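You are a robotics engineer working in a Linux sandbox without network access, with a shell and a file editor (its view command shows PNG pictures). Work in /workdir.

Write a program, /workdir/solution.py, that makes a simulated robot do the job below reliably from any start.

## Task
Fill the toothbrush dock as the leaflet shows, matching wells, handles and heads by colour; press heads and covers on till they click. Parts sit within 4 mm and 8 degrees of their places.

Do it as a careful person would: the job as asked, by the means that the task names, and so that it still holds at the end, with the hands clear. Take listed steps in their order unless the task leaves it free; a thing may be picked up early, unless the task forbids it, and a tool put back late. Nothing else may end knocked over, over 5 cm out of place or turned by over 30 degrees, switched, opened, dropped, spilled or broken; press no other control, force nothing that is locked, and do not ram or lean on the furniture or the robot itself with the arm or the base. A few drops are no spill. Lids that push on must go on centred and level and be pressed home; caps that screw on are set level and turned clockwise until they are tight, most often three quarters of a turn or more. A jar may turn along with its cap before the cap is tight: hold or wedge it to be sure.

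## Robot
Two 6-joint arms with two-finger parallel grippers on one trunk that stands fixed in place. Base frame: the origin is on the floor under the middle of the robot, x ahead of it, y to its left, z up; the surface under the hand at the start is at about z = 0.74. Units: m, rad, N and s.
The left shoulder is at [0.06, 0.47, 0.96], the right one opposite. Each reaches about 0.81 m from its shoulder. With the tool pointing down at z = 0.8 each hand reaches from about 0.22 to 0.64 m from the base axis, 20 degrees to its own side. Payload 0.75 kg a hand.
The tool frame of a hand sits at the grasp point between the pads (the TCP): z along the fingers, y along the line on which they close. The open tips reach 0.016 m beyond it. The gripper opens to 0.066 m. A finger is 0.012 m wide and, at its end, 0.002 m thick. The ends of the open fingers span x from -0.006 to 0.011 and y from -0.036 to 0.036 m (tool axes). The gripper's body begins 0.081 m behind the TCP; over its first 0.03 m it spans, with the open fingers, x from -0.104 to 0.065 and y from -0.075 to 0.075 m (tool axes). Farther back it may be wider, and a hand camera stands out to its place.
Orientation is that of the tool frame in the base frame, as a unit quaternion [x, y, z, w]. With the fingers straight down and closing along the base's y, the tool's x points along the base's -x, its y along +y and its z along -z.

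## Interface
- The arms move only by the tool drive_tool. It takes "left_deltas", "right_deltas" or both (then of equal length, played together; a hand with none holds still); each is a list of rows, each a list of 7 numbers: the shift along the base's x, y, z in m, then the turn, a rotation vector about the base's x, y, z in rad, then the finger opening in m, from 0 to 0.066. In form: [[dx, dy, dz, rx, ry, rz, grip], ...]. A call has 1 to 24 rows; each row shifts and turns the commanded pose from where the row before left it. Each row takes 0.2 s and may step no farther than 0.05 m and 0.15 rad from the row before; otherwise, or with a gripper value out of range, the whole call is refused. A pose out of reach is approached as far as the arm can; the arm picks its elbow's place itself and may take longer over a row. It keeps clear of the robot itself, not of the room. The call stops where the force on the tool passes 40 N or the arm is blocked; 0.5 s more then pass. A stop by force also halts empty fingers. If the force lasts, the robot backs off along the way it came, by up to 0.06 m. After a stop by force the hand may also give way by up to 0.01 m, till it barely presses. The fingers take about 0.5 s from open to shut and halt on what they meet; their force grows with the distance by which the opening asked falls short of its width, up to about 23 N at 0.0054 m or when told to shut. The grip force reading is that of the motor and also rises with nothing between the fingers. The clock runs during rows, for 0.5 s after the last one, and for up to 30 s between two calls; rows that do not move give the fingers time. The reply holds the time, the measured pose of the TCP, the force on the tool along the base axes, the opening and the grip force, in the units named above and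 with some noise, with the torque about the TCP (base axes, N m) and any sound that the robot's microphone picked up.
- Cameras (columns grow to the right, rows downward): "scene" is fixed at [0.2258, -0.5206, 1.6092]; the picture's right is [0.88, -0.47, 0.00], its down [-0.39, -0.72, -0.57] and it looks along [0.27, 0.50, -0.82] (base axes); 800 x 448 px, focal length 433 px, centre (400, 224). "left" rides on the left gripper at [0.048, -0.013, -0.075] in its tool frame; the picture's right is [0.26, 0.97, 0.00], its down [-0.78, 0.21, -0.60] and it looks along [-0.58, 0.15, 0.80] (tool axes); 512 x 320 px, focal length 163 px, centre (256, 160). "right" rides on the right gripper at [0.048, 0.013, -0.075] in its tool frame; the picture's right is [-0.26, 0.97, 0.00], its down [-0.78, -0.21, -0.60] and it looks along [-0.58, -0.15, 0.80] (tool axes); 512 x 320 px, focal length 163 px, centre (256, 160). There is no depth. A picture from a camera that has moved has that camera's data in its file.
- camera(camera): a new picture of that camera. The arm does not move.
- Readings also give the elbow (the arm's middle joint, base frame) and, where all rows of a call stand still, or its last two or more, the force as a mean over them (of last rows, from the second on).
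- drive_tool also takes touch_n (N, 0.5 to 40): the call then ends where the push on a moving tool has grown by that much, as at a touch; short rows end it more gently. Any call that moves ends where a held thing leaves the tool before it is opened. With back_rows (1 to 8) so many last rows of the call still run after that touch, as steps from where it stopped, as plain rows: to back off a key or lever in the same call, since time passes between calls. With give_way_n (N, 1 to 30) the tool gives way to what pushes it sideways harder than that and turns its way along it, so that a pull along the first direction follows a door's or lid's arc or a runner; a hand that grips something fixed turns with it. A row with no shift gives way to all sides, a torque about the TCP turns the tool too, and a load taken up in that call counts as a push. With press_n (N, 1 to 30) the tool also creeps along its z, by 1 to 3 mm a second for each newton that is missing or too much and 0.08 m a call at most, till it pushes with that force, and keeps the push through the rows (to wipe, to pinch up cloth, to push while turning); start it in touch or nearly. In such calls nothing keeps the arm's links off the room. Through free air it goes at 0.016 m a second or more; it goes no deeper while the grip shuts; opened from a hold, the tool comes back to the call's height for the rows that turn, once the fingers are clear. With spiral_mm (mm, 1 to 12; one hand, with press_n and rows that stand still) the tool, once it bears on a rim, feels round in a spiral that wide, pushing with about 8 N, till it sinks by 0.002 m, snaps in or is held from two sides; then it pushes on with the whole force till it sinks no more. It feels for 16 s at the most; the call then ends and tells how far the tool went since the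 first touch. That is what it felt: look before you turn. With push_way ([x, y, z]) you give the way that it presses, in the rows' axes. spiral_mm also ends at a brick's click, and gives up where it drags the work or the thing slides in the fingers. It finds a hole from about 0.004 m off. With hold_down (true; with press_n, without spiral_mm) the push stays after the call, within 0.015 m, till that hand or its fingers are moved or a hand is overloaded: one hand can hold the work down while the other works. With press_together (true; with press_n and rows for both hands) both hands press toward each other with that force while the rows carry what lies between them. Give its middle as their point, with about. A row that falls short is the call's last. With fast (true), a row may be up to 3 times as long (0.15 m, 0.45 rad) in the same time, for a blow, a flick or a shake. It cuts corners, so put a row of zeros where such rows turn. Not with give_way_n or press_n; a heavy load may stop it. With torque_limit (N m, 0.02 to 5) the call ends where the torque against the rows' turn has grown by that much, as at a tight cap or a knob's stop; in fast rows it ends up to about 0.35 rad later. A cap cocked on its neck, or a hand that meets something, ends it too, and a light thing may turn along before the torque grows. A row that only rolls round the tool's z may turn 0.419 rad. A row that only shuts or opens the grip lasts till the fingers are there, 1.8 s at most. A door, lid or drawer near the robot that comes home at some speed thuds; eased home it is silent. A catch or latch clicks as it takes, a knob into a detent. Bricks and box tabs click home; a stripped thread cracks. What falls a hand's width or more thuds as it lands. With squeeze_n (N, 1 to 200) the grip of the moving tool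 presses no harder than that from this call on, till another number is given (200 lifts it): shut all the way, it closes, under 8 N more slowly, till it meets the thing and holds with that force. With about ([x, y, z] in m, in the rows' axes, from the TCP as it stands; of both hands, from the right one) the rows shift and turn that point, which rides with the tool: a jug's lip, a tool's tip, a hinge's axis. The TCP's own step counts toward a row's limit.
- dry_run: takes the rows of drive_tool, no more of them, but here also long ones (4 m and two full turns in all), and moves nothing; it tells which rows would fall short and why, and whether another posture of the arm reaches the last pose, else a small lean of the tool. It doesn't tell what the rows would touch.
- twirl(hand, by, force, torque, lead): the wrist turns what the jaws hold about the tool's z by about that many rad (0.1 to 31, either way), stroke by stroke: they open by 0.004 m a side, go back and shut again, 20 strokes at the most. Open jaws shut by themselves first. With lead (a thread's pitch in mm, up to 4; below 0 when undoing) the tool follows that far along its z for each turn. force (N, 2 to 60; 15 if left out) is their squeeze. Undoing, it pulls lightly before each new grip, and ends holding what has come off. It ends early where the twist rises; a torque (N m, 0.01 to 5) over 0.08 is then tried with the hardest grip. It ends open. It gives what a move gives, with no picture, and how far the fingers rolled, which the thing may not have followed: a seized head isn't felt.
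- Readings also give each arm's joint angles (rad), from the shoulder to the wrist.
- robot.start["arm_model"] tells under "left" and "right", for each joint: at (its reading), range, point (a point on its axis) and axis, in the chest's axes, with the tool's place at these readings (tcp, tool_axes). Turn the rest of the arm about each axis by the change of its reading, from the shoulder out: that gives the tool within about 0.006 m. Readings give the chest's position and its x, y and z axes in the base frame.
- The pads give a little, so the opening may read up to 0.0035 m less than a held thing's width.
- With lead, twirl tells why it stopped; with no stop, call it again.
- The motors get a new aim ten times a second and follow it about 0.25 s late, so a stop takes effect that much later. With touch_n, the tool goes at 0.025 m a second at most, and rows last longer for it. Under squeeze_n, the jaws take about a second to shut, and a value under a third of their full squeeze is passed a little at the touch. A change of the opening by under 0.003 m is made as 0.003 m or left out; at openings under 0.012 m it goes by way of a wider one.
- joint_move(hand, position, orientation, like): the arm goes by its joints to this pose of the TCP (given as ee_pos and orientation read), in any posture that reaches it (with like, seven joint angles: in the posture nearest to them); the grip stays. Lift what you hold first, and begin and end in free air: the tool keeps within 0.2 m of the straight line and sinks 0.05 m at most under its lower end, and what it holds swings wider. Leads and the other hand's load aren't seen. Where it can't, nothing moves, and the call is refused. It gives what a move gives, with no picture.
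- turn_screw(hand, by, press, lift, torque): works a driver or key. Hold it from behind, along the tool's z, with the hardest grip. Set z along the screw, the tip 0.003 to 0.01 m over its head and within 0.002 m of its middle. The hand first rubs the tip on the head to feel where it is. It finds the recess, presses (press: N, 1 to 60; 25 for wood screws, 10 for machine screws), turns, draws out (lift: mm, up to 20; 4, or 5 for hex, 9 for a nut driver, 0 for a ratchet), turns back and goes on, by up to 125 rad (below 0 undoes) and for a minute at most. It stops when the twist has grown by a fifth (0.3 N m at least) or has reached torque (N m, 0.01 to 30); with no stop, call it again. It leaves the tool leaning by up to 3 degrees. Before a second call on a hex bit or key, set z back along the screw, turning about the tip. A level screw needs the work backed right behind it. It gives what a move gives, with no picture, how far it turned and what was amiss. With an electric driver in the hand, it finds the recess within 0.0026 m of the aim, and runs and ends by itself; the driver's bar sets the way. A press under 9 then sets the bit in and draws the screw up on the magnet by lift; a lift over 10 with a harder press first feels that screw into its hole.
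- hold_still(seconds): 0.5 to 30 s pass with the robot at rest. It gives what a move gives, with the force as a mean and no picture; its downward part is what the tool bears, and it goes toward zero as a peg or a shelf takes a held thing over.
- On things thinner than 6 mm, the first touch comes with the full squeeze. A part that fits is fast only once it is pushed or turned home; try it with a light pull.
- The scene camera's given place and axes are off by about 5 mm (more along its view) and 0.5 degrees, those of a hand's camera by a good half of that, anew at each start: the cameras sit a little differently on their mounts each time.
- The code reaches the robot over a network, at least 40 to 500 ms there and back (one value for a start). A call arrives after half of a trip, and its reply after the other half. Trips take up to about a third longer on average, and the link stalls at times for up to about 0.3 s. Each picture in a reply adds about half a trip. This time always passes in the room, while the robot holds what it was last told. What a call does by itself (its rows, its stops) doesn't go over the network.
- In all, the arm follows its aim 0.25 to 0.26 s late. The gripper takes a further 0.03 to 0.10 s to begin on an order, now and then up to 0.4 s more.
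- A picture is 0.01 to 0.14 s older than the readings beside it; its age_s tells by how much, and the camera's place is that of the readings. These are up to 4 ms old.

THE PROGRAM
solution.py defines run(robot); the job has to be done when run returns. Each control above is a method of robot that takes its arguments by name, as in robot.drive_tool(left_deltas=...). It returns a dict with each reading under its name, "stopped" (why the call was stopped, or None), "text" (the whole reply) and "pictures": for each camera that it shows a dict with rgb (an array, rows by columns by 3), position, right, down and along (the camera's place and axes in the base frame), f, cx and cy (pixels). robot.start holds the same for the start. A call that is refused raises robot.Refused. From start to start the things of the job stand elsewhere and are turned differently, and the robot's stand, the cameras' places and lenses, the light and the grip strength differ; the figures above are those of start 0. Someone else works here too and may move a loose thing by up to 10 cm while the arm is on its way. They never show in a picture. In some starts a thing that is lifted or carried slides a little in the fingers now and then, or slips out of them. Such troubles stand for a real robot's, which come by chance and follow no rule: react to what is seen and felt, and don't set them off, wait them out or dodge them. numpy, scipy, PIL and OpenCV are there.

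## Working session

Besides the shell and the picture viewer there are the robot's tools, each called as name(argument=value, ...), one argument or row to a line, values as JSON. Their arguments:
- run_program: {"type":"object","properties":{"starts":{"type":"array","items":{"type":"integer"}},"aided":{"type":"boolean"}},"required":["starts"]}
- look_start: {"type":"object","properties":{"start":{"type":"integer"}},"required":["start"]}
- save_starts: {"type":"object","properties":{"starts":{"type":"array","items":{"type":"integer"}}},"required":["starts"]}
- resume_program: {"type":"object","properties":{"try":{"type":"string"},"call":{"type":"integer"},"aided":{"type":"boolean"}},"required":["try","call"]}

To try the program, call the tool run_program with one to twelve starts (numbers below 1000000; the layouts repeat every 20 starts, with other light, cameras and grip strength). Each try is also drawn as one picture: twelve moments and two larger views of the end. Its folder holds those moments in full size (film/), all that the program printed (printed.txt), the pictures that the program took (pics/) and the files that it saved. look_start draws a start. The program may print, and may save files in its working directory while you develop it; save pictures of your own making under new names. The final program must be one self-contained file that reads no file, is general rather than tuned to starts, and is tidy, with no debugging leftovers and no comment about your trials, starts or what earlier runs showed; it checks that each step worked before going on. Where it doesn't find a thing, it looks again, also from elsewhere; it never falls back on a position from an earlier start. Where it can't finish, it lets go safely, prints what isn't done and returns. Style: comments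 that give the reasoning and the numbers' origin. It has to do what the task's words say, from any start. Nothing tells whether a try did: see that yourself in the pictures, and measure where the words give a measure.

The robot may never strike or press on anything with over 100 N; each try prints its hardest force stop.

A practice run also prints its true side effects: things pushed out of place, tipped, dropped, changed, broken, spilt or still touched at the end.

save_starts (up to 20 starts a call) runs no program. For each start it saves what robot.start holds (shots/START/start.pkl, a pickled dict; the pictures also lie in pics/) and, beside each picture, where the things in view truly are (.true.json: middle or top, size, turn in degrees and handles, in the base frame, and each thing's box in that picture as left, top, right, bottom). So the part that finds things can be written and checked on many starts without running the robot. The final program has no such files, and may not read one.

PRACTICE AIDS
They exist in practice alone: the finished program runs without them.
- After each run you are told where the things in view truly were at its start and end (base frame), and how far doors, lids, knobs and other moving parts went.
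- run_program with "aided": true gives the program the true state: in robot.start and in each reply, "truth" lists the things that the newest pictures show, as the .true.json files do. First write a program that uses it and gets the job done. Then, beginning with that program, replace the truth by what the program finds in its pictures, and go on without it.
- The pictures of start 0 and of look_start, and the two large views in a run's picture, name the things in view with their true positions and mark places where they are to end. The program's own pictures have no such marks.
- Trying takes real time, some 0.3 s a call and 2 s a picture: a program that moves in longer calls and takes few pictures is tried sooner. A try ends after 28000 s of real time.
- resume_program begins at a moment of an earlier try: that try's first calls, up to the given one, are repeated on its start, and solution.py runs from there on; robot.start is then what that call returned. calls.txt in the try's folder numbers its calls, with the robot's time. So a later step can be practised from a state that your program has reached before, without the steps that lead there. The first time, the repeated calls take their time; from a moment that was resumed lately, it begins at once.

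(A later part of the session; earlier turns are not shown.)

```bash
cd /workdir && cut -c1-330 runs/003_start0/printed.txt | grep -v "^left_\|^right_\|^chest" | sed -n 12,70p; ls runs/003_start0/pics; cat runs/003_start0/calls.txt | cut -c1-100 | head -12
```

```text
    right [0.3146, -0.1609, 1.073] [-0.001, 1.0, -0.007, -0.006] [1.2, 1.9, 0.9] 0.066 [0.881, 0.155, 0.0, 1.33, 0.002, 1.676, 0.878]
0.5261204242706299
cam t None stopped None pics ['left']
taken dict_keys(['stopped', 'text', 'taken', 'truth', 'pictures']) 0.5237934589385986
0.7564027309417725
jm left [0.4, 0.3, 0.95] t 5.0 stopped None pics []
    left [0.3983, 0.2984, 0.9406] [0.001, 0.987, 0.006, 0.161] [3.7, -2.7, -0.7] 0.066 [0.564, -0.014, 0.0, 2.035, -0.236, 0.866, 0.691]
    right [0.3144, -0.1609, 1.0729] [-0.001, 1.0, -0.007, -0.006] [1.0, 0.2, 1.3] 0.066 [0.881, 0.155, 0.0, 1.33, 0.002, 1.676, 0.878]
1.5233874320983887
jm left [0.42, 0.27, 0.87] t 7.5 stopped None pics []
    left [0.4205, 0.2719, 0.8681] [-0.004, 0.924, 0.005, 0.381] [0.7, -0.6, 1.7] 0.066 [0.74, 0.176, 0.0, 2.297, -1.492, 0.506, 2.061]
    right [0.3144, -0.161, 1.0729] [-0.001, 1.0, -0.007, -0.007] [0.3, 0.9, 0.2] 0.066 [0.881, 0.155, 0.0, 1.332, 0.002, 1.676, 0.878]
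1.597778081893921
jm left [0.4, 0.3, 1.0] t 10.0 stopped None pics []
    left [0.3957, 0.3008, 0.985] [0.003, 0.987, 0.011, 0.157] [0.1, 0.1, -2.7] 0.066 [0.565, -0.073, 0.0, 1.944, -0.218, 1.023, 0.649]
    right [0.3144, -0.1611, 1.0728] [-0.001, 1.0, -0.007, -0.007] [0.8, 1.4, 0.6] 0.066 [0.881, 0.155, 0.0, 1.332, 0.002, 1.676, 0.878]
1.5192985534667969
jm right [0.4, -0.25, 0.9] t 11.8 stopped None pics []
    left [0.3959, 0.3003, 0.9855] [0.002, 0.988, 0.01, 0.157] [-0.7, -0.7, -2.0] 0.066 [0.565, -0.073, 0.0, 1.943, -0.215, 1.025, 0.649]
    right [0.3982, -0.2494, 0.8982] [-0.001, 1.0, -0.001, -0.003] [-0.5, 0.5, 1.3] 0.066 [0.578, 0.269, 0.0, 1.77, 0.003, 1.108, 0.572]
0.9929068088531494
jm right [0.44, -0.24, 0.81] t 13.5 stopped None pics []
    left [0.3962, 0.3003, 0.986] [0.002, 0.987, 0.01, 0.158] [-0.4, -0.3, -2.1] 0.066 [0.564, -0.075, 0.0, 1.943, -0.215, 1.025, 0.649]
    right [0.4397, -0.2431, 0.8073] [0.003, 0.985, -0.004, 0.17] [0.8, 0.5, 1.4] 0.066 [0.632, 0.421, 0.0, 1.943, -0.408, 0.539, 0.963]
1.0256357192993164
jm right [0.43, -0.37, 0.8] t 15.1 stopped None pics []
    left [0.3962, 0.3003, 0.9865] [0.002, 0.987, 0.01, 0.159] [-0.4, -0.1, -1.7] 0.066 [0.564, -0.075, 0.0, 1.941, -0.215, 1.025, 0.649]
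    right [0.4265, -0.3699, 0.7929] [-0.003, 1.0, -0.004, -0.01] [1.1, 1.1, -0.9] 0.066 [0.269, 0.421, 0.0, 1.958, -0.003, 0.784, 0.265]
1.058011531829834
jm right [0.45, -0.1, 0.95] t 17.0 stopped None pics []
    left [0.3964, 0.3004, 0.987] [0.001, 0.987, 0.009, 0.159] [1.3, -0.6, -1.8] 0.066 [0.564, -0.075, 0.0, 1.941, -0.215, 1.025, 0.649]
    right [0.4461, -0.1027, 0.9388] [-0.005, 0.987, -0.008, 0.162] [-3.5, -4.6, -0.4] 0.066 [0.855, 0.508, 0.0, 1.283, -0.278, 1.159, 0.929]
1.163785457611084
refused it found no way there; nothing moved
refused it found no way there; nothing moved
refused it found no way there; nothing moved
refused it found no way there; nothing moved
{'stopped': None, 'text': 'right hand would fall short: row 1 (row 1: the arm is stretched; short by 0.175 m and 0.0 rad; no clear posture reaches the last pose from here)', 'right hand would fall short': 'row 1 (row 1: the arm is stretched; short by 0.175 m and 0.0 rad; no clear posture reaches the last pose from here)', 'truth
t: 20.6
close t 22.8 stopped None pics []
    left [0.3969, 0.3003, 0.988] [0.001, 0.987, 0.008, 0.161] [0.9, -0.6, -1.2] 0.066 [0.564, -0.077, 0.0, 1.937, -0.215, 1.025, 0.649]
    right [0.3312, -0.1017, 0.9962] [0.0, 0.986, -0.013, 0.167] [2.3, 3.4, -0.3] 0.0 [1.068, 0.246, 0.0, 1.497, -0.319, 1.271, 1.141]
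000_left.json
000_left.png
000_right.json
000_right.png
000_scene.json
000_scene.png
004_left.json
004_left.png
005_scene.json
005_scene.png
007_left.json
007_left.png
009_left.json
009_left.png
012_left.json
012_left.png
014_right.json
014_right.png
016_right.json
016_right.png
019_right.json
019_right.png
021_right.json
021_right.png
023_right.json
023_right.png
025_right.json
025_right.png
027_right.json
027_right.png
029_right.json
029_right.png
1 0.8 s drive_tool
2 1.7 s drive_tool
3 2.5 s drive_tool
4 2.7 s camera
5 2.9 s camera
6 5.0 s joint_move
7 5.2 s camera
8 7.5 s joint_move
9 7.7 s camera
10 10.0 s joint_move
11 10.2 s camera
12 11.8 s joint_move
```

```bash
cd /workdir && cat > work/mont.py <<'E'
import sys
from PIL import Image, ImageDraw
def mont(files,out,cols=2,scale=1.5,crop=None):
    ims=[Image.open(f).convert('RGB') for f in files]
    if crop: ims=[i.crop(crop) for i in ims]
    w=int(max(i.width for i in ims)*scale);h=int(max(i.height for i in ims)*scale)
    W=Image.new('RGB',(w*cols,h*((len(ims)+cols-1)//cols)))
    for k,i in enumerate(ims):
        j=i.resize((int(i.width*scale),int(i.height*scale)),Image.BICUBIC)
        ImageDraw.Draw(j).text((3,3),files[k].split('/')[-1],fill=(255,255,0))
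        W.paste(j,((k%cols)*w,(k//cols)*h))
    W.save(out)
if __name__=='__main__':
    import argparse
    p=argparse.ArgumentParser();p.add_argument('f',nargs='+');p.add_argument('-c',type=int,default=2);p.add_argument('-s',type=float,default=1.5);p.add_argument('-o',default='/workdir/work/z.png');p.add_argument('--crop')
    a=p.parse_args();mont(a.f,a.o,a.c,a.s,tuple(map(int,a.crop.split(','))) if a.crop else None)
E
cd runs/003_start0/pics; python3 ../../../work/mont.py 007_left.png 009_left.png 014_right.png 016_right.png 019_right.png 021_right.png -s 1.6
```

```text
(no output)
```

View /workdir/work/z.png

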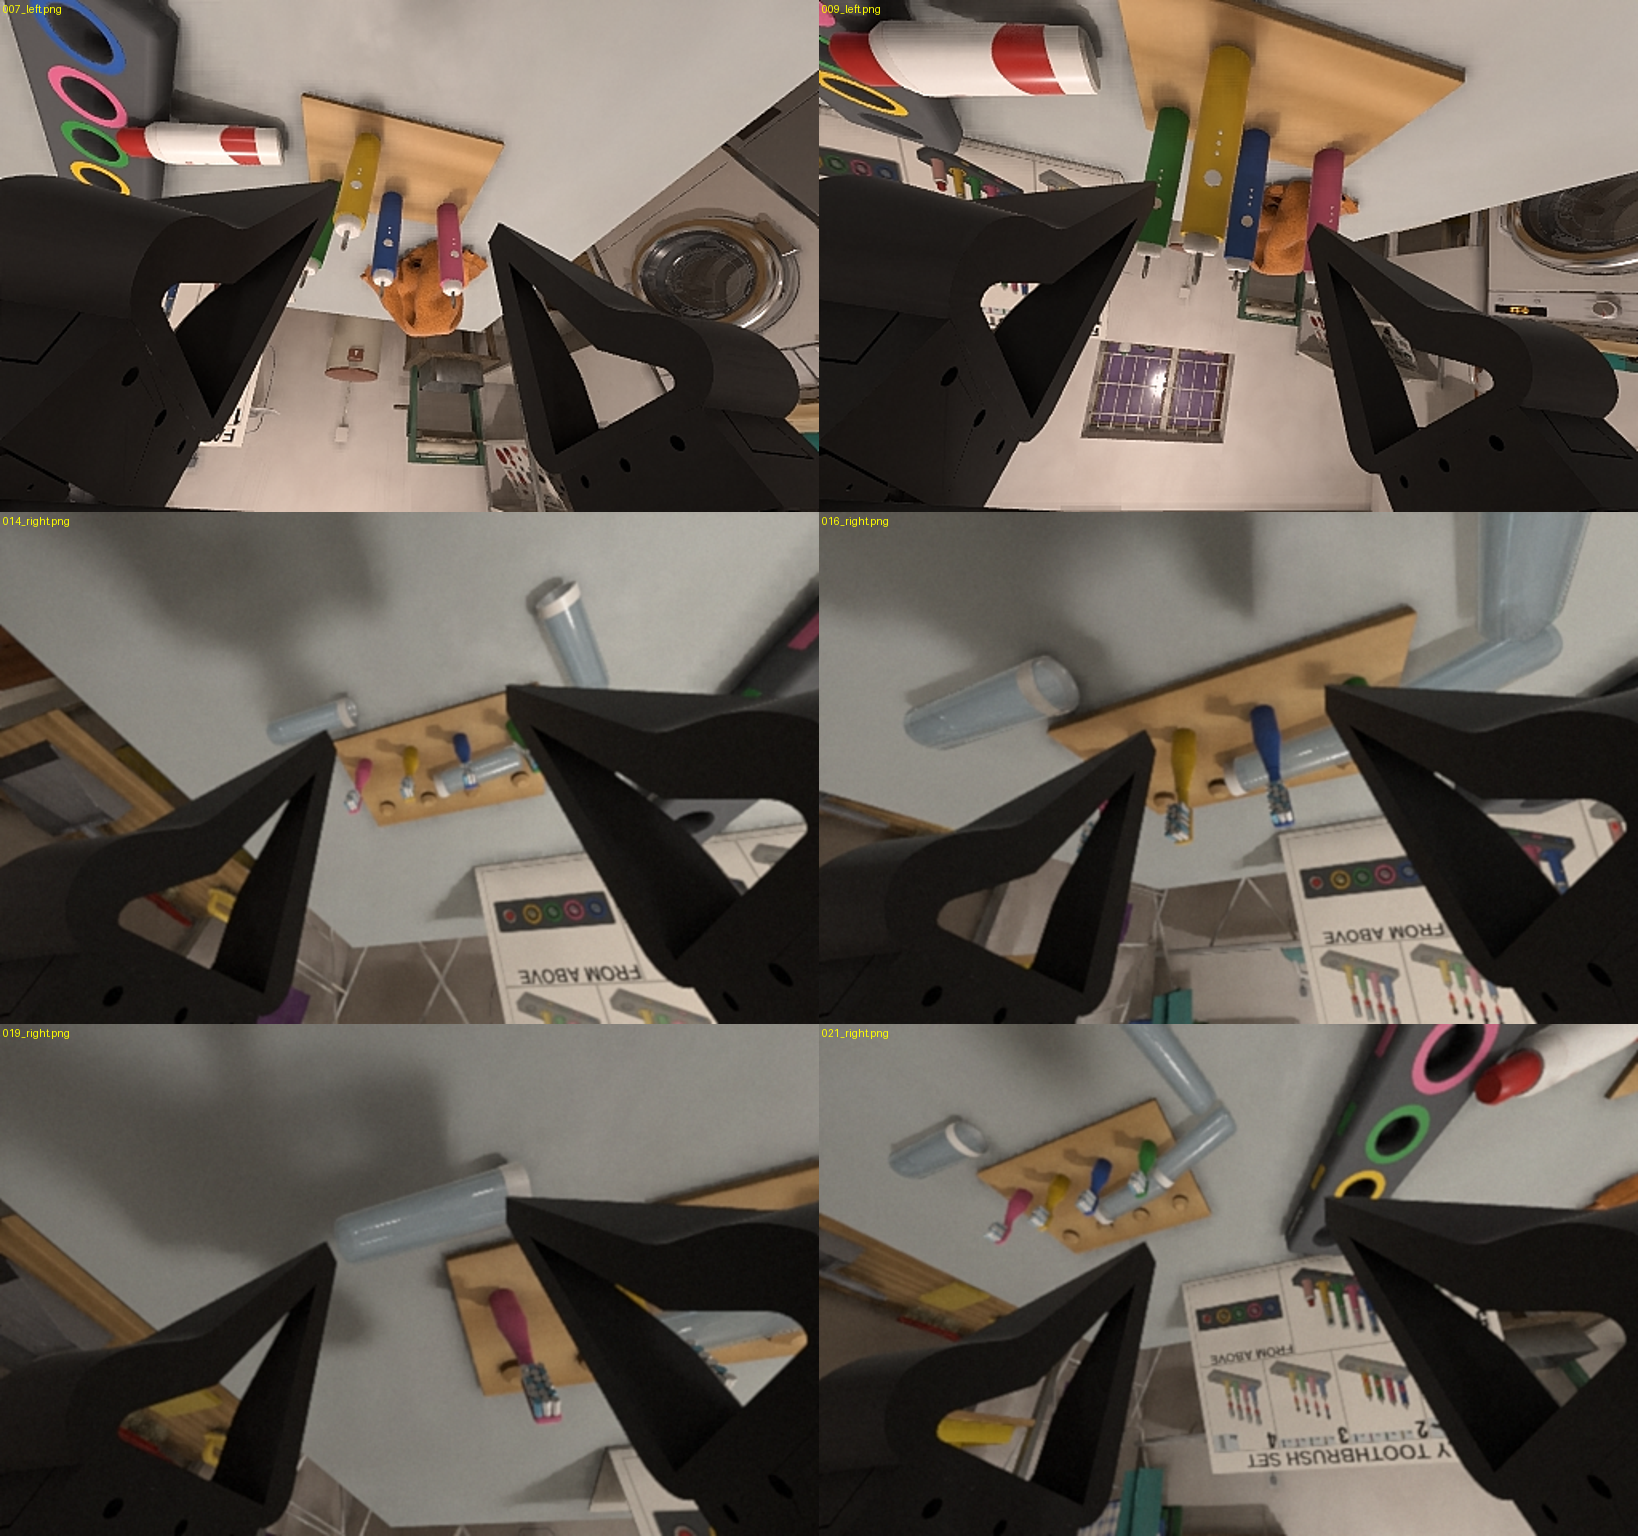

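View /workdir/runs/003_start0/film.png

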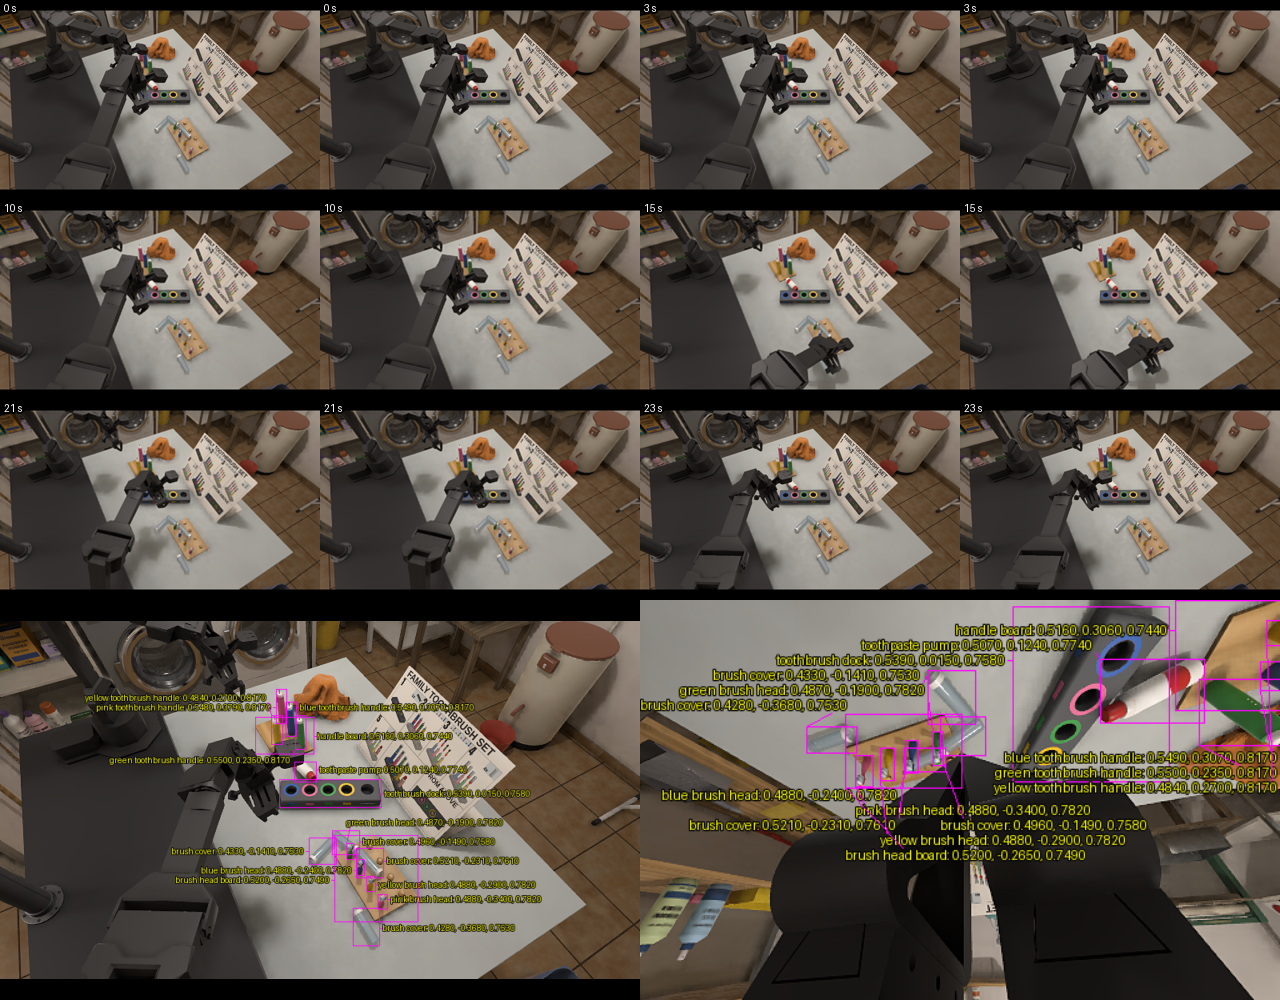

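```bash
cd /workdir && python3 -c "
import pickle,numpy as np
np.set_printoptions(precision=4,suppress=True,linewidth=200)
for s in range(20):
    d=pickle.load(open(f'shots/{s}/start.pkl','rb'))
    print(s,d['left_ee_pos'],d['left_joint angles'],d['right_ee_pos'],d['right_joint angles'],d['chest position'],d['chest axes'][0][1], d['arm_model']['left']['point'][1])
"
```

```text
0 [0.3469, 0.0657, 1.0001] [0.953, 0.52, 0.0, 1.021, 0.0, 1.625, 0.948] [0.3146, -0.1614, 1.0731] [0.881, 0.155, 0.0, 1.33, 0.0, 1.677, 0.878] [-0.0002, 0.0002, 0.9599] -0.0004 [0.06, 0.47, 0.0]
1 [0.3483, 0.0513, 0.9866] [0.967, 0.576, 0.0, 0.972, 0.002, 1.618, 0.96] [0.2969, -0.1927, 1.0895] [0.864, 0.037, 0.0, 1.429, 0.0, 1.696, 0.86] [0.0, 0.0001, 0.9601] -0.0004 [0.06, 0.47, 0.0]
2 [0.3245, 0.1401, 1.0107] [0.895, 0.237, 0.0, 1.424, 0.002, 1.503, 0.888] [0.3742, -0.1845, 0.9969] [0.738, 0.25, 0.0, 1.454, 0.0, 1.461, 0.733] [0.0, -0.0, 0.9601] -0.0004 [0.06, 0.47, 0.0]
3 [0.3709, 0.1922, 1.0286] [0.728, 0.211, 0.0, 1.401, 0.0, 1.552, 0.724] [0.3624, -0.2069, 0.997] [0.717, 0.169, 0.0, 1.566, 0.0, 1.429, 0.712] [0.0, 0.0001, 0.9599] -0.0004 [0.06, 0.47, 0.0]
4 [0.353, 0.6834, 1.032] [-0.628, 0.031, 0.0, 1.627, -0.002, 1.511, -0.628] [0.4113, -0.2318, 1.0157] [0.597, 0.241, 0.0, 1.401, 0.0, 1.52, 0.592] [0.0, 0.0001, 0.9598] 0.0 [0.06, 0.47, 0.0]
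5 [0.363, 0.6704, 1.0499] [-0.585, 0.03, 0.0, 1.569, -0.002, 1.569, -0.583] [0.3697, -0.194, 1.0119] [0.728, 0.211, 0.0, 1.457, 0.0, 1.496, 0.724] [0.0, 0.0001, 0.9599] -0.0004 [0.06, 0.47, 0.0]
6 [0.3259, 0.1373, 1.0382] [0.897, 0.244, 0.0, 1.321, 0.0, 1.599, 0.892] [0.395, -0.203, 0.9948] [0.672, 0.262, 0.0, 1.442, 0.0, 1.459, 0.667] [0.0, -0.0001, 0.9601] 0.0 [0.06, 0.47, 0.0]
7 [0.3386, 0.103, 1.0242] [0.922, 0.375, 0.0, 1.175, 0.002, 1.616, 0.916] [0.3232, -0.1419, 1.0487] [0.894, 0.223, 0.0, 1.318, 0.002, 1.62, 0.888] [-0.0, 0.0, 0.9601] 0.0 [0.06, 0.47, 0.0]
8 [0.3439, 0.0816, 1.018] [0.941, 0.457, 0.0, 1.065, 0.0, 1.642, 0.934] [0.3954, -0.2254, 1.0144] [0.63, 0.209, 0.0, 1.452, 0.0, 1.503, 0.627] [-0.0001, -0.0, 0.96] 0.0 [0.06, 0.47, 0.0]
9 [0.3232, 0.1441, 1.0432] [0.892, 0.218, 0.0, 1.342, 0.0, 1.602, 0.887] [0.3029, -0.1837, 1.0815] [0.867, 0.072, 0.0, 1.412, 0.0, 1.679, 0.864] [0.0001, 0.0, 0.96] -0.0004 [0.06, 0.47, 0.0]
10 [0.3521, 0.0178, 0.9611] [0.997, 0.724, 0.0, 0.794, 0.0, 1.648, 0.991] [0.4508, -0.3059, 1.0019] [0.398, 0.243, 0.0, 1.445, 0.0, 1.475, 0.393] [-0.0001, -0.0001, 0.96] 0.0 [0.06, 0.47, 0.0]
11 [0.3298, 0.1276, 0.9994] [0.902, 0.288, 0.0, 1.388, 0.002, 1.491, 0.899] [0.3287, -0.1288, 1.0029] [0.904, 0.279, 0.0, 1.389, 0.0, 1.494, 0.899] [-0.0001, 0.0, 0.9602] -0.0004 [0.06, 0.47, 0.0]
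12 [0.363, 0.6697, 1.0381] [-0.585, 0.031, 0.0, 1.607, 0.0, 1.531, -0.583] [0.3576, -0.2154, 1.0339] [0.707, 0.124, 0.0, 1.503, 0.002, 1.534, 0.7] [0.0001, 0.0001, 0.9599] -0.0004 [0.06, 0.47, 0.0]
13 [0.2791, 0.0763, 1.0836] [1.063, 0.361, 0.0, 0.997, 0.0, 1.806, 1.058] [0.3598, -0.2123, 1.0036] [0.71, 0.148, 0.0, 1.573, 0.0, 1.443, 0.707] [0.0, 0.0, 0.9601] -0.0004 [0.06, 0.47, 0.0]
14 [0.3567, 0.6757, 0.972] [-0.606, 0.065, 0.0, 1.789, 0.0, 1.316, -0.604] [0.3131, -0.1645, 1.0412] [0.878, 0.14, 0.0, 1.457, 0.002, 1.564, 0.874] [0.0001, 0.0001, 0.9602] 0.0 [0.06, 0.47, 0.0]
15 [0.3441, 0.0797, 1.0269] [0.941, 0.468, 0.0, 1.016, 0.0, 1.682, 0.935] [0.3796, -0.173, 0.9918] [0.749, 0.291, 0.0, 1.408, 0.0, 1.463, 0.752] [-0.0001, 0.0, 0.9599] -0.0004 [0.06, 0.47, 0.0]
16 [0.3292, 0.1289, 1.0276] [0.902, 0.276, 0.0, 1.312, 0.002, 1.578, 0.897] [0.3104, -0.1698, 1.089] [0.876, 0.129, 0.0, 1.311, 0.0, 1.721, 0.873] [-0.0001, 0.0001, 0.9601] -0.0004 [0.06, 0.47, 0.0]
17 [0.3445, 0.0782, 1.0338] [0.942, 0.48, 0.0, 0.976, 0.0, 1.71, 0.937] [0.442, -0.2629, 0.9968] [0.497, 0.284, 0.0, 1.401, 0.0, 1.478, 0.492] [-0.0, 0.0001, 0.9601] -0.0004 [0.06, 0.47, 0.0]
18 [0.336, 0.1083, 0.9859] [0.918, 0.36, 0.0, 1.326, 0.002, 1.478, 0.913] [0.352, -0.2262, 1.0765] [0.696, 0.087, 0.0, 1.408, 0.0, 1.667, 0.693] [0.0001, 0.0002, 0.9601] -0.0004 [0.06, 0.47, 0.0]
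19 [0.3803, 0.6407, 1.0415] [-0.49, 0.031, 0.0, 1.595, -0.002, 1.543, -0.487] [0.4085, -0.2892, 0.9906] [0.48, 0.145, 0.0, 1.62, 0.0, 1.398, 0.476] [-0.0, 0.0001, 0.9598] -0.0004 [0.06, 0.47, 0.0]
```

```bash
cd /workdir
cat > work/kin.py <<'E'
import numpy as np
from scipy.spatial.transform import Rotation as Rot
UPPER,FORE,HAND=0.3059,0.300,0.200
SIDE={'left':-1,'right':1}
SH={'left':np.array([0.06,0.47,0.96]),'right':np.array([0.06,-0.47,0.96])}
OFF=0.1974
C=np.array([[0,0,1.],[0,1,0],[-1,0,0]])
def Rx(a): c,s=np.cos(a),np.sin(a); return np.array([[1,0,0],[0,c,-s],[0,s,c]])
def Ry(a): c,s=np.cos(a),np.sin(a); return np.array([[c,0,s],[0,1,0],[-s,0,c]])
def Rz(a): c,s=np.cos(a),np.sin(a); return np.array([[c,-s,0],[s,c,0],[0,0,1]])
def q6(q): q=np.asarray(q,float); return q[[0,1,3,4,5,6]] if len(q)==7 else q
def q7(q): return [float(x) for x in np.insert(q,2,0)]
def fk(h,q,full=False):
    s=SIDE[h]; q=q6(q)
    A=Rz(s*q[0]); U=A@Ry(q[1]+OFF-np.pi/2); E=SH[h]+UPPER*U[:,0]
    F=A@Ry(q[1]+q[2]-np.pi/2); W=E+FORE*F[:,0]
    G=F@Rx(s*q[3])@Ry(q[4]); R=G@Rx(s*q[5])@C; p=W+HAND*R[:,2]
    if full:
        return p,R,np.array([SH[h],SH[h],E,W,W,W]),np.array([[0,0,s],A[:,1],A[:,1],s*F[:,0],G[:,1],s*G[:,0]])
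    return p,R
def ik(h,p,R,like=None):
    s=SIDE[h]; d=p-HAND*R[:,2]-SH[h]; r=np.hypot(d[0],d[1]); L=np.linalg.norm(d)
    if L>=UPPER+FORE: return None
    bend=np.arccos((L*L-UPPER**2-FORE**2)/(2*UPPER*FORE))
    el=np.arctan2(d[2],r)+np.arctan2(FORE*np.sin(bend),UPPER+FORE*np.cos(bend))
    az=np.arctan2(d[1],d[0]); q1=np.pi/2-OFF-el; q2=bend+OFF
    M=(Rz(az)@Ry(q1+q2-np.pi/2)).T@R@C.T
    b=np.arccos(np.clip(M[0,0],-1,1)); a=np.arctan2(M[1,0],-M[2,0]); c=np.arctan2(M[0,1],M[0,2])
    w=lambda x:(x+np.pi)%(2*np.pi)-np.pi
    sols=[np.array([s*az,q1,q2,s*a,b,s*c]),np.array([s*az,q1,q2,w(s*a+np.pi),-b,w(s*c+np.pi)])]
    if like is None: return sols[0]
    return min(sols,key=lambda q:np.abs(q-q6(like)).sum())
def tool(az,tilt,roll=0):
    return Rz(np.radians(az))@Ry(-np.radians(tilt))@np.diag([-1.,1,-1])@Rz(np.radians(roll))
def quat(R): return [float(x) for x in Rot.from_matrix(R).as_quat()]
def rv(R): return Rot.from_matrix(R).as_rotvec()
def ex(v): return Rot.from_rotvec(v).as_matrix()
def pose(r,h): return np.array(r[h+'_ee_pos']),Rot.from_quat(r[h+'_orientation']).as_matrix()
E
cd work && python3 -c "
from kin import *
import pickle
np.set_printoptions(precision=4,suppress=True,linewidth=200)
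for s in range(4):
  d=pickle.load(open(f'../shots/{s}/start.pkl','rb'))
  for h in SIDE:
    m=d['arm_model'][h]; p,R=fk(h,m['at']); P,RR=pose(d,h)
    print(p-P,rv(R@RR.T),ik(h,P,RR)-q6(m['at']), p-np.array(m['tcp'])-[0,0,.96], np.abs(R-np.array(m['tool_axes']).T).max())
    c=d['pictures'][h]; print('   cam',R.T@(c['position']-p),R.T@c['right'],R.T@c['along'])
"
cd ..; cat > solution.py <<'E'
import sys; sys.path.insert(0,'/workdir/work')
from kin import *
import pickle
def run(robot):
    log=[]; cmd={}
    def rec(tag,r):
        r=dict(r); r.pop('truth',None); log.append((tag,{h:(c[0].copy(),c[1].copy()) for h,c in cmd.items()},r))
    def jm(h,p,R):
        cmd[h]=[np.array(p),R]; rec('jm',robot.joint_move(hand=h,position=list(p),orientation=quat(R),like=q7(ik(h,np.array(p),R))))
    def step(d,still=0):
        kw={}
        for h in cmd:
            dd=np.array(d,float)
            if h=='left': dd[[1,3,5]]*=-1
            kw[h+'_deltas']=[list(dd)+[0.066]]+[[0]*6+[0.066]]*still
            cmd[h][0]=cmd[h][0]+dd[:3]; cmd[h][1]=ex(dd[3:])@cmd[h][1]
        rec('step',robot.drive_tool(**kw))
    jm('left',[0.45,0.2,0.99],tool(-35,45)); jm('right',[0.45,-0.2,0.99],tool(35,45))
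    for ax in (2,0,1):
        for sg,n in((1,8),(-1,12),(1,8)):
            for i in range(n):
                d=np.zeros(6); d[ax]=0.002*sg; step(d)
    for i in range(3): rec('hold',robot.hold_still(seconds=2))
    for ax in (3,4,5):
        for sg,n in((1,5),(-1,8)):
            for i in range(n):
                d=np.zeros(6); d[ax]=0.015*sg; step(d)
    rng=np.random.default_rng(0); acc=np.zeros(6)
    for i in range(40):
        t=rng.uniform(-1,1,6)*[.014,.014,.014,.04,.04,.04]; step(t-acc,still=2*(i%2)); acc=t
    pickle.dump(log,open('log.pkl','wb'))
E
```

```text
[ 0.0001 -0.0002 -0.0005] [-0.0016  0.0004 -0.0001] [ 0.0004  0.0001 -0.0018 -0.0012  0.0029  0.0004] [ 0.0001 -0.0003 -0.0005] 0.0008553315384352061
   cam [ 0.0484 -0.013  -0.0752] [ 0.2561  0.9667 -0.0003] [-0.5784  0.1534  0.8012]
[ 0.0002  0.0004 -0.0002] [0.0004 0.0009 0.001 ] [ 0.0002 -0.0016  0.0015 -0.0009 -0.0002  0.0011] [ 0.0002  0.0004 -0.0004] 0.0009270263519444068
   cam [ 0.0484  0.0137 -0.0748] [-0.2578  0.9663 -0.0011] [-0.5779 -0.1532  0.8017]
[ 0.0002 -0.0001 -0.0006] [-0.0007  0.0007 -0.0008] [ 0.0007 -0.0008 -0.0005 -0.0009  0.0015  0.0015] [ 0.0001 -0.0003 -0.0006] 0.0008652210351937067
   cam [ 0.0486 -0.0126 -0.0752] [0.2561 0.9667 0.0005] [-0.5776  0.1526  0.8018]
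[ 0.0003  0.0005 -0.0004] [0.0007 0.0004 0.0001] [ 0.0001 -0.0017  0.0007 -0.0008  0.0013  0.0001] [ 0.0003  0.0003 -0.0003] 0.0007739813603350985
   cam [ 0.0476  0.0124 -0.0744] [-0.2579  0.9661  0.0005] [-0.5773 -0.1545  0.8017]
[ 0.0001 -0.0005 -0.0003] [-0.      0.0009 -0.0025] [-0.0003 -0.0019  0.0018 -0.0007 -0.0004  0.0023] [ 0.0002 -0.0003 -0.0004] 0.0008684958730584141
   cam [ 0.0482 -0.0129 -0.0749] [ 0.2576  0.9663 -0.0009] [-0.5762  0.1543  0.8026]
[ 0.0003  0.0006 -0.0005] [-0.0004  0.0009  0.0012] [-0.0003 -0.0029  0.0026 -0.0003 -0.0007  0.0009] [ 0.0002  0.0003 -0.0004] 0.0008763770856756751
   cam [ 0.0494  0.0133 -0.0745] [-0.2558  0.9667 -0.0008] [-0.5762 -0.1519  0.803 ]
[ 0.0002 -0.     -0.0003] [-0.0004  0.0004  0.0008] [ 0.0005 -0.0006 -0.0001 -0.0005  0.0006 -0.0003] [ 0.0003 -0.0003 -0.0004] 0.0008539247487307083
   cam [ 0.0477 -0.0127 -0.0732] [0.2561 0.9667 0.0007] [-0.578   0.1525  0.8017]
[ 0.0003  0.0005 -0.0003] [-0.0003 -0.      0.0006] [-0.0006 -0.0022  0.0022  0.0002 -0.0002 -0.    ] [ 0.0002  0.0002 -0.0004] 0.0009072723713645391
   cam [ 0.0487  0.0132 -0.0747] [-0.2576  0.9663 -0.0001] [-0.5775 -0.1539  0.8017]
```

run_program(
  starts=[1,2],
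)

```text
start 1: the program ran to its end; ended at 146 s after 168 calls; force stops 0; side effects: none; picture: runs/004_start1/film.png
truly, at the start (base frame, m): toothbrush dock middle [0.514, 0.008, 0.758], turned 37.0 degrees; blue toothbrush handle middle [0.551, 0.297, 0.817], turned -86.0 degrees; pink toothbrush handle middle [0.546, 0.368, 0.817], turned -86.0 degrees; green toothbrush handle middle [0.556, 0.225, 0.817], turned -86.0 degrees; yellow toothbrush handle middle [0.488, 0.256, 0.817], turned -86.0 degrees; toothpaste pump middle [0.489, 0.349, 0.811], turned -50.0 degrees; blue brush head middle [0.487, -0.241, 0.782], turned -87.0 degrees; brush cover middle [0.411, -0.33, 0.753], turned -154.0 degrees; pink brush head middle [0.492, -0.341, 0.782], turned -87.0 degrees; brush cover middle [0.557, -0.421, 0.753], turned 71.0 degrees; green brush head middle [0.485, -0.191, 0.782], turned -87.0 degrees; brush cover middle [0.446, -0.452, 0.753], turned -121.0 degrees; yellow brush head middle [0.49, -0.291, 0.782], turned -87.0 degrees; brush cover middle [0.341, -0.228, 0.753], turned -156.0 degrees; handle board middle [0.518, 0.294, 0.744], turned -86.0 degrees; brush head board middle [0.52, -0.265, 0.749], turned -87.0 degrees
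truly, at the end (base frame, m): toothbrush dock middle [0.514, 0.008, 0.758], turned 37.0 degrees; blue toothbrush handle middle [0.551, 0.297, 0.817], turned -86.0 degrees; pink toothbrush handle middle [0.546, 0.368, 0.817], turned -86.0 degrees; green toothbrush handle middle [0.556, 0.225, 0.817], turned -86.0 degrees; yellow toothbrush handle middle [0.488, 0.256, 0.817], turned -86.0 degrees; toothpaste pump middle [0.489, 0.349, 0.811], turned -50.0 degrees; blue brush head middle [0.487, -0.241, 0.782], turned -87.0 degrees; brush cover middle [0.411, -0.33, 0.753], turned -154.0 degrees; pink brush head middle [0.492, -0.341, 0.782], turned -87.0 degrees; brush cover middle [0.557, -0.421, 0.753], turned 71.0 degrees; green brush head middle [0.485, -0.191, 0.782], turned -87.0 degrees; brush cover middle [0.446, -0.452, 0.753], turned -121.0 degrees; yellow brush head middle [0.49, -0.291, 0.782], turned -87.0 degrees; brush cover middle [0.341, -0.228, 0.753], turned -156.0 degrees; brush head board middle [0.52, -0.265, 0.749], turned -87.0 degrees; handle board middle [0.518, 0.294, 0.744], turned -86.0 degrees

start 2: the program ran to its end; ended at 203 s after 168 calls; force stops 0; side effects: none; picture: runs/004_start2/film.png
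truly, at the start (base frame, m): toothbrush dock middle [0.491, 0.146, 0.758], turned -169.0 degrees; blue toothbrush handle middle [0.555, 0.37, 0.817], turned -93.0 degrees; pink toothbrush handle middle [0.559, 0.442, 0.817], turned -93.0 degrees; green toothbrush handle middle [0.552, 0.298, 0.817], turned -93.0 degrees; yellow toothbrush handle middle [0.488, 0.337, 0.817], turned -93.0 degrees; toothpaste pump middle [0.49, 0.428, 0.811], turned -116.0 degrees; blue brush head middle [0.5, -0.182, 0.782], turned -84.0 degrees; brush cover middle [0.43, -0.161, 0.753], turned -145.0 degrees; pink brush head middle [0.511, -0.281, 0.782], turned -84.0 degrees; brush cover middle [0.47, -0.346, 0.753], turned 96.0 degrees; green brush head middle [0.495, -0.132, 0.782], turned -84.0 degrees; brush cover middle [0.531, -0.38, 0.753], turned 49.0 degrees; yellow brush head middle [0.506, -0.232, 0.782], turned -84.0 degrees; brush cover middle [0.428, -0.238, 0.753], turned -167.0 degrees; brush head board middle [0.535, -0.203, 0.749], turned -84.0 degrees; handle board middle [0.522, 0.372, 0.744], turned -93.0 degrees
truly, at the end (base frame, m): toothbrush dock middle [0.491, 0.146, 0.758], turned -169.0 degrees; blue toothbrush handle middle [0.555, 0.37, 0.817], turned -93.0 degrees; pink toothbrush handle middle [0.559, 0.442, 0.817], turned -93.0 degrees; green toothbrush handle middle [0.552, 0.298, 0.817], turned -93.0 degrees; yellow toothbrush handle middle [0.488, 0.337, 0.817], turned -93.0 degrees; toothpaste pump middle [0.49, 0.428, 0.811], turned -116.0 degrees; blue brush head middle [0.5, -0.182, 0.782], turned -84.0 degrees; brush cover middle [0.43, -0.161, 0.753], turned -145.0 degrees; pink brush head middle [0.511, -0.281, 0.782], turned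 -84.0 degrees; brush cover middle [0.47, -0.346, 0.753], turned 96.0 degrees; green brush head middle [0.495, -0.132, 0.782], turned -84.0 degrees; brush cover middle [0.531, -0.38, 0.753], turned 49.0 degrees; yellow brush head middle [0.506, -0.232, 0.782], turned -84.0 degrees; brush cover middle [0.428, -0.238, 0.753], turned -167.0 degrees; brush head board middle [0.535, -0.203, 0.749], turned -84.0 degrees; handle board middle [0.522, 0.372, 0.744], turned -93.0 degrees
```

```bash
cd /workdir/work && python3 -c "import matplotlib" ; cat > a1.py <<'E'
from kin import *
import kin
kin.OFF=0.1974
import pickle,sys
np.set_printoptions(precision=1,suppress=True,linewidth=200)
log=pickle.load(open(sys.argv[1],'rb'))
h=sys.argv[2]
for i,(tag,cmd,r) in enumerate(log):
    if h not in cmd: continue
    if i>int(sys.argv[4]) or i<int(sys.argv[3]): continue
    qc=ik(h,*cmd[h]); p,R=pose(r,h); q=ik(h,p,R)
    print(i,tag,'cmd',(cmd[h][0]-log[1][1][h][0])*1e3,'err',(p-cmd[h][0])*1e3,'dq',(q-qc)*1e3,'F',r[h+'_contact_force'])
E
python3 a1.py ../runs/004_start1/log.pkl right 1 58
```

```text
1 jm cmd [0. 0. 0.] err [ -1.2   0.7 -12.8] dq [ 3.2 25.  -1.4 -4.5 10.8  2.1] F [3.7, 2.8, -1.0]
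2 step cmd [0. 0. 2.] err [ -1.2   0.3 -13. ] dq [ 2.9 23.5  3.2 -6.4  3.7 -2.2] F [4.0, 2.5, -0.7]
3 step cmd [0. 0. 4.] err [ -2.3  -0.1 -15.6] dq [ 4.  25.4  7.2 -9.5  4.4  1.9] F [2.8, 1.3, -1.3]
4 step cmd [0. 0. 6.] err [ -3.2  -0.9 -16.9] dq [ 3.4 24.1 12.4 -7.2  3.   0.1] F [2.2, 0.5, -1.9]
5 step cmd [0. 0. 8.] err [ -3.8  -1.6 -17.8] dq [ 3.2 23.7 13.8 -9.4  6.8  2.3] F [1.5, 0.9, -2.8]
6 step cmd [ 0.  0. 10.] err [ -4.7  -2.  -19.7] dq [  4.   23.8  19.4 -11.5   3.3   7.4] F [-0.2, 0.7, -1.7]
7 step cmd [ 0.  0. 12.] err [ -4.8  -1.8 -19.8] dq [  4.3  24.3  18.4 -10.5   5.7   6.9] F [0.4, -0.4, -3.4]
8 step cmd [ 0.  0. 14.] err [ -4.8  -2.  -20.1] dq [ 3.8 24.1 19.6 -9.4  4.6  5.5] F [-0.5, 0.0, -2.8]
9 step cmd [ 0.  0. 16.] err [ -4.7  -1.8 -19.9] dq [ 3.7 24.2 18.6 -7.4  5.8  1.8] F [-0.6, -0.6, -2.4]
10 step cmd [ 0.  0. 14.] err [ -4.5  -1.8 -17.4] dq [ 3.4 21.4 12.9 -7.1 14.3  1.3] F [0.5, 0.3, -2.1]
11 step cmd [ 0.  0. 12.] err [ -3.2  -1.  -14. ] dq [  3.9  18.6   9.3 -11.1   9.5   5.6] F [2.3, 0.7, -0.7]
12 step cmd [ 0.  0. 10.] err [ -2.7  -0.7 -11.4] dq [  4.3  15.9   5.4 -14.3  12.    7.9] F [1.3, 1.4, -0.2]
13 step cmd [0. 0. 8.] err [-1.8 -0.4 -8.4] dq [  3.7  12.8   1.5 -14.4  12.1   8.8] F [0.9, 1.1, 0.6]
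14 step cmd [0. 0. 6.] err [-1.   0.4 -5.7] dq [ 2.7 11.2 -3.7 -5.5 13.6  0.3] F [1.0, 1.1, 1.1]
15 step cmd [0. 0. 4.] err [-1.2  0.  -4.8] dq [ 2.8  8.3 -2.4 -9.3 13.2  5.5] F [0.8, 1.3, 1.6]
16 step cmd [0. 0. 2.] err [-1.3 -0.2 -3.7] dq [  3.7   5.7  -2.2 -17.1  13.7  12. ] F [0.2, -0.6, 1.0]
17 step cmd [0. 0. 0.] err [-1.4 -0.3 -3.9] dq [  2.9   5.    0.5 -12.3   9.3   7.4] F [0.0, 0.3, 0.7]
18 step cmd [ 0.  0. -2.] err [-1.5 -0.4 -4. ] dq [  4.3   4.9   0.9 -22.8   9.4  19.4] F [0.9, 1.2, 2.5]
19 step cmd [ 0.  0. -4.] err [-0.9 -0.1 -3.7] dq [  4.    6.5  -2.2 -22.6  10.9  19. ] F [0.0, 0.2, 1.7]
20 step cmd [ 0.  0. -6.] err [-1.1 -0.5 -3.7] dq [  2.5   5.3  -0.9 -15.   10.9  12.1] F [-1.1, 0.6, 0.9]
21 step cmd [ 0.  0. -8.] err [-1.5 -0.5 -3.5] dq [  3.2   4.4  -1.3 -17.5  13.7  17.1] F [-0.7, 0.2, 1.5]
22 step cmd [ 0.  0. -6.] err [-1.8 -0.6 -6.2] dq [  3.1   7.7   4.7 -14.6   4.8  12.4] F [0.2, 0.5, 0.9]
23 step cmd [ 0.  0. -4.] err [-2.5 -0.7 -8.9] dq [  3.6  11.1   7.4 -13.3   4.4  14.4] F [-0.8, -0.9, -0.2]
24 step cmd [ 0.  0. -2.] err [ -3.1  -1.1 -11.4] dq [ 3.  13.2 12.7 -8.6 -0.3  8.6] F [0.0, 0.6, 0.1]
25 step cmd [0. 0. 0.] err [ -4.   -1.8 -14.2] dq [ 2.7 15.8 15.6 -7.3  2.5  7.8] F [-1.2, -0.4, -0.6]
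26 step cmd [0. 0. 2.] err [ -4.3  -1.9 -16.2] dq [ 3.1 18.9 16.6 -8.5  3.5  7.7] F [-1.0, -0.4, -1.7]
27 step cmd [0. 0. 4.] err [ -4.5  -1.9 -17.9] dq [ 3.1 21.2 19.1 -6.7  0.4  6.3] F [-1.2, -0.3, -2.1]
28 step cmd [0. 0. 6.] err [ -4.8  -1.8 -19. ] dq [ 2.9 23.1 18.5 -2.   3.6  0.9] F [-1.0, -0.3, -2.3]
29 step cmd [0. 0. 8.] err [ -4.8  -1.9 -20.1] dq [ 2.7 24.3 21.1 -1.3 -0.1  0.1] F [0.2, 1.5, -3.5]
30 step cmd [2. 0. 8.] err [ -5.9  -1.5 -18.4] dq [  6.1  19.   22.6 -10.9   0.9  12.5] F [-0.1, 0.5, -3.1]
31 step cmd [4. 0. 8.] err [ -6.   -1.1 -15.4] dq [ 5.6 13.3 22.  -2.3  0.4  2.4] F [-2.6, -0.7, -2.5]
32 step cmd [6. 0. 8.] err [ -5.6  -1.1 -12.1] dq [  6.5   7.8  19.7 -12.    1.5  14.5] F [-2.7, -0.3, -1.9]
33 step cmd [8. 0. 8.] err [ -5.8  -1.3 -10. ] dq [  6.1   3.4  18.6 -10.6   4.8  10.2] F [-4.5, -1.9, -0.6]
34 step cmd [10.  0.  8.] err [-6.2 -1.5 -9.7] dq [ 5.2  1.5 20.1 -4.3  4.7  4.4] F [-4.9, -2.1, -0.5]
35 step cmd [12.  0.  8.] err [ -6.2  -1.3 -11. ] dq [  6.8   3.9  21.2 -12.6   2.3  13.1] F [-3.5, -1.8, -0.3]
36 step cmd [14.  0.  8.] err [ -6.3  -0.9 -11.2] dq [ 6.5  4.9 20.1 -6.3  3.7  7.9] F [-3.7, -2.1, -0.1]
37 step cmd [16.  0.  8.] err [ -6.1  -0.6 -10.4] dq [  7.6   4.2  19.  -11.7   3.4  15.1] F [-4.6, -1.8, -0.8]
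38 step cmd [14.  0.  8.] err [ -3.9  -0.7 -10.3] dq [ 4.4  9.5 11.9 -8.1  5.3  6.5] F [-1.4, -0.7, -0.2]
39 step cmd [12.  0.  8.] err [ -1.7  -0.9 -10.3] dq [ 1.3 14.5  6.2 -6.4  5.1  0.1] F [2.0, 0.3, -0.5]
40 step cmd [10.  0.  8.] err [  0.6  -1.  -10.6] dq [-2.  20.1  1.4 -3.2  2.5 -3.6] F [2.4, 1.0, 1.3]
41 step cmd [8. 0. 8.] err [  1.   -2.2 -13. ] dq [-3.7 24.3  1.1 -8.6  6.   2.3] F [4.1, 1.5, 0.0]
42 step cmd [6. 0. 8.] err [  1.2  -2.8 -14. ] dq [-5.9 25.7  2.3 -2.9  5.3 -4.4] F [4.4, 2.3, -0.7]
43 step cmd [4. 0. 8.] err [  0.9  -2.1 -14. ] dq [-3.7 26.2  1.8 -6.6  5.2  0.7] F [4.6, 1.6, 0.3]
44 step cmd [2. 0. 8.] err [  0.2  -2.2 -13.7] dq [-2.9 23.9  3.8 -7.9  5.6  2.6] F [4.4, 2.3, 0.8]
45 step cmd [0. 0. 8.] err [  0.2  -1.9 -13.1] dq [ -1.9  23.2   3.5 -10.9   4.8   6. ] F [4.3, 1.8, -0.4]
46 step cmd [-2.  0.  8.] err [  0.2  -1.8 -13.8] dq [ -1.6  24.8   3.5 -11.6   4.9   8.9] F [4.6, 2.2, -0.2]
47 step cmd [-4.  0.  8.] err [  0.6  -2.  -14.4] dq [-2.8 26.3  3.9 -9.1  2.9  5.7] F [4.3, 2.6, -0.4]
48 step cmd [-6.  0.  8.] err [  0.1  -1.9 -13.5] dq [ -1.8  23.6   4.8 -10.3   3.1   5.6] F [4.4, 1.9, -1.2]
49 step cmd [-8.  0.  8.] err [  0.6  -2.1 -13.9] dq [-3.6 25.6  3.2 -5.1  4.6 -0.2] F [2.6, 1.9, 0.7]
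50 step cmd [-6.  0.  8.] err [ -1.6  -1.9 -13.9] dq [ 0.1 20.2 10.  -9.5  2.4  9. ] F [1.6, 0.5, -0.6]
51 step cmd [-4.  0.  8.] err [ -3.7  -1.7 -13.8] dq [  3.2  15.   16.1 -10.7   0.9  13.1] F [-0.4, 0.0, -1.7]
52 step cmd [-2.  0.  8.] err [ -5.5  -1.  -12.5] dq [ 6.3  9.2 19.7 -9.   0.5 10. ] F [-3.0, -0.5, -0.8]
53 step cmd [0. 0. 8.] err [ -5.5  -2.  -11.2] dq [ 4.   4.9 21.3 -5.7  0.7  4.4] F [-3.7, -1.4, -0.4]
54 step cmd [2. 0. 8.] err [ -5.7  -1.9 -10.6] dq [ 4.6  3.6 20.6 -7.   2.6  6. ] F [-4.4, -2.5, -0.3]
55 step cmd [4. 0. 8.] err [ -6.6  -1.4 -10.4] dq [  7.3   1.9  22.  -12.3   3.   12.8] F [-4.5, -2.3, -0.9]
56 step cmd [6. 0. 8.] err [ -6.3  -1.1 -10.3] dq [ 7.   3.  20.3 -9.6  3.5 13.1] F [-4.0, -1.2, -1.2]
57 step cmd [8. 0. 8.] err [-6.  -1.  -9.9] dq [ 6.1  3.2 18.8 -5.7  4.3  6.5] F [-3.6, -1.3, -0.4]
58 step cmd [8. 2. 8.] err [ -4.7  -2.5 -11.2] dq [ 0.9  5.9 19.8  1.5  1.5 -6.5] F [-3.4, -2.4, -0.7]Traceback (most recent call last):
  File "<string>", line 1, in <module>
    import matplotlib
ModuleNotFoundError: No module named 'matplotlib'
```

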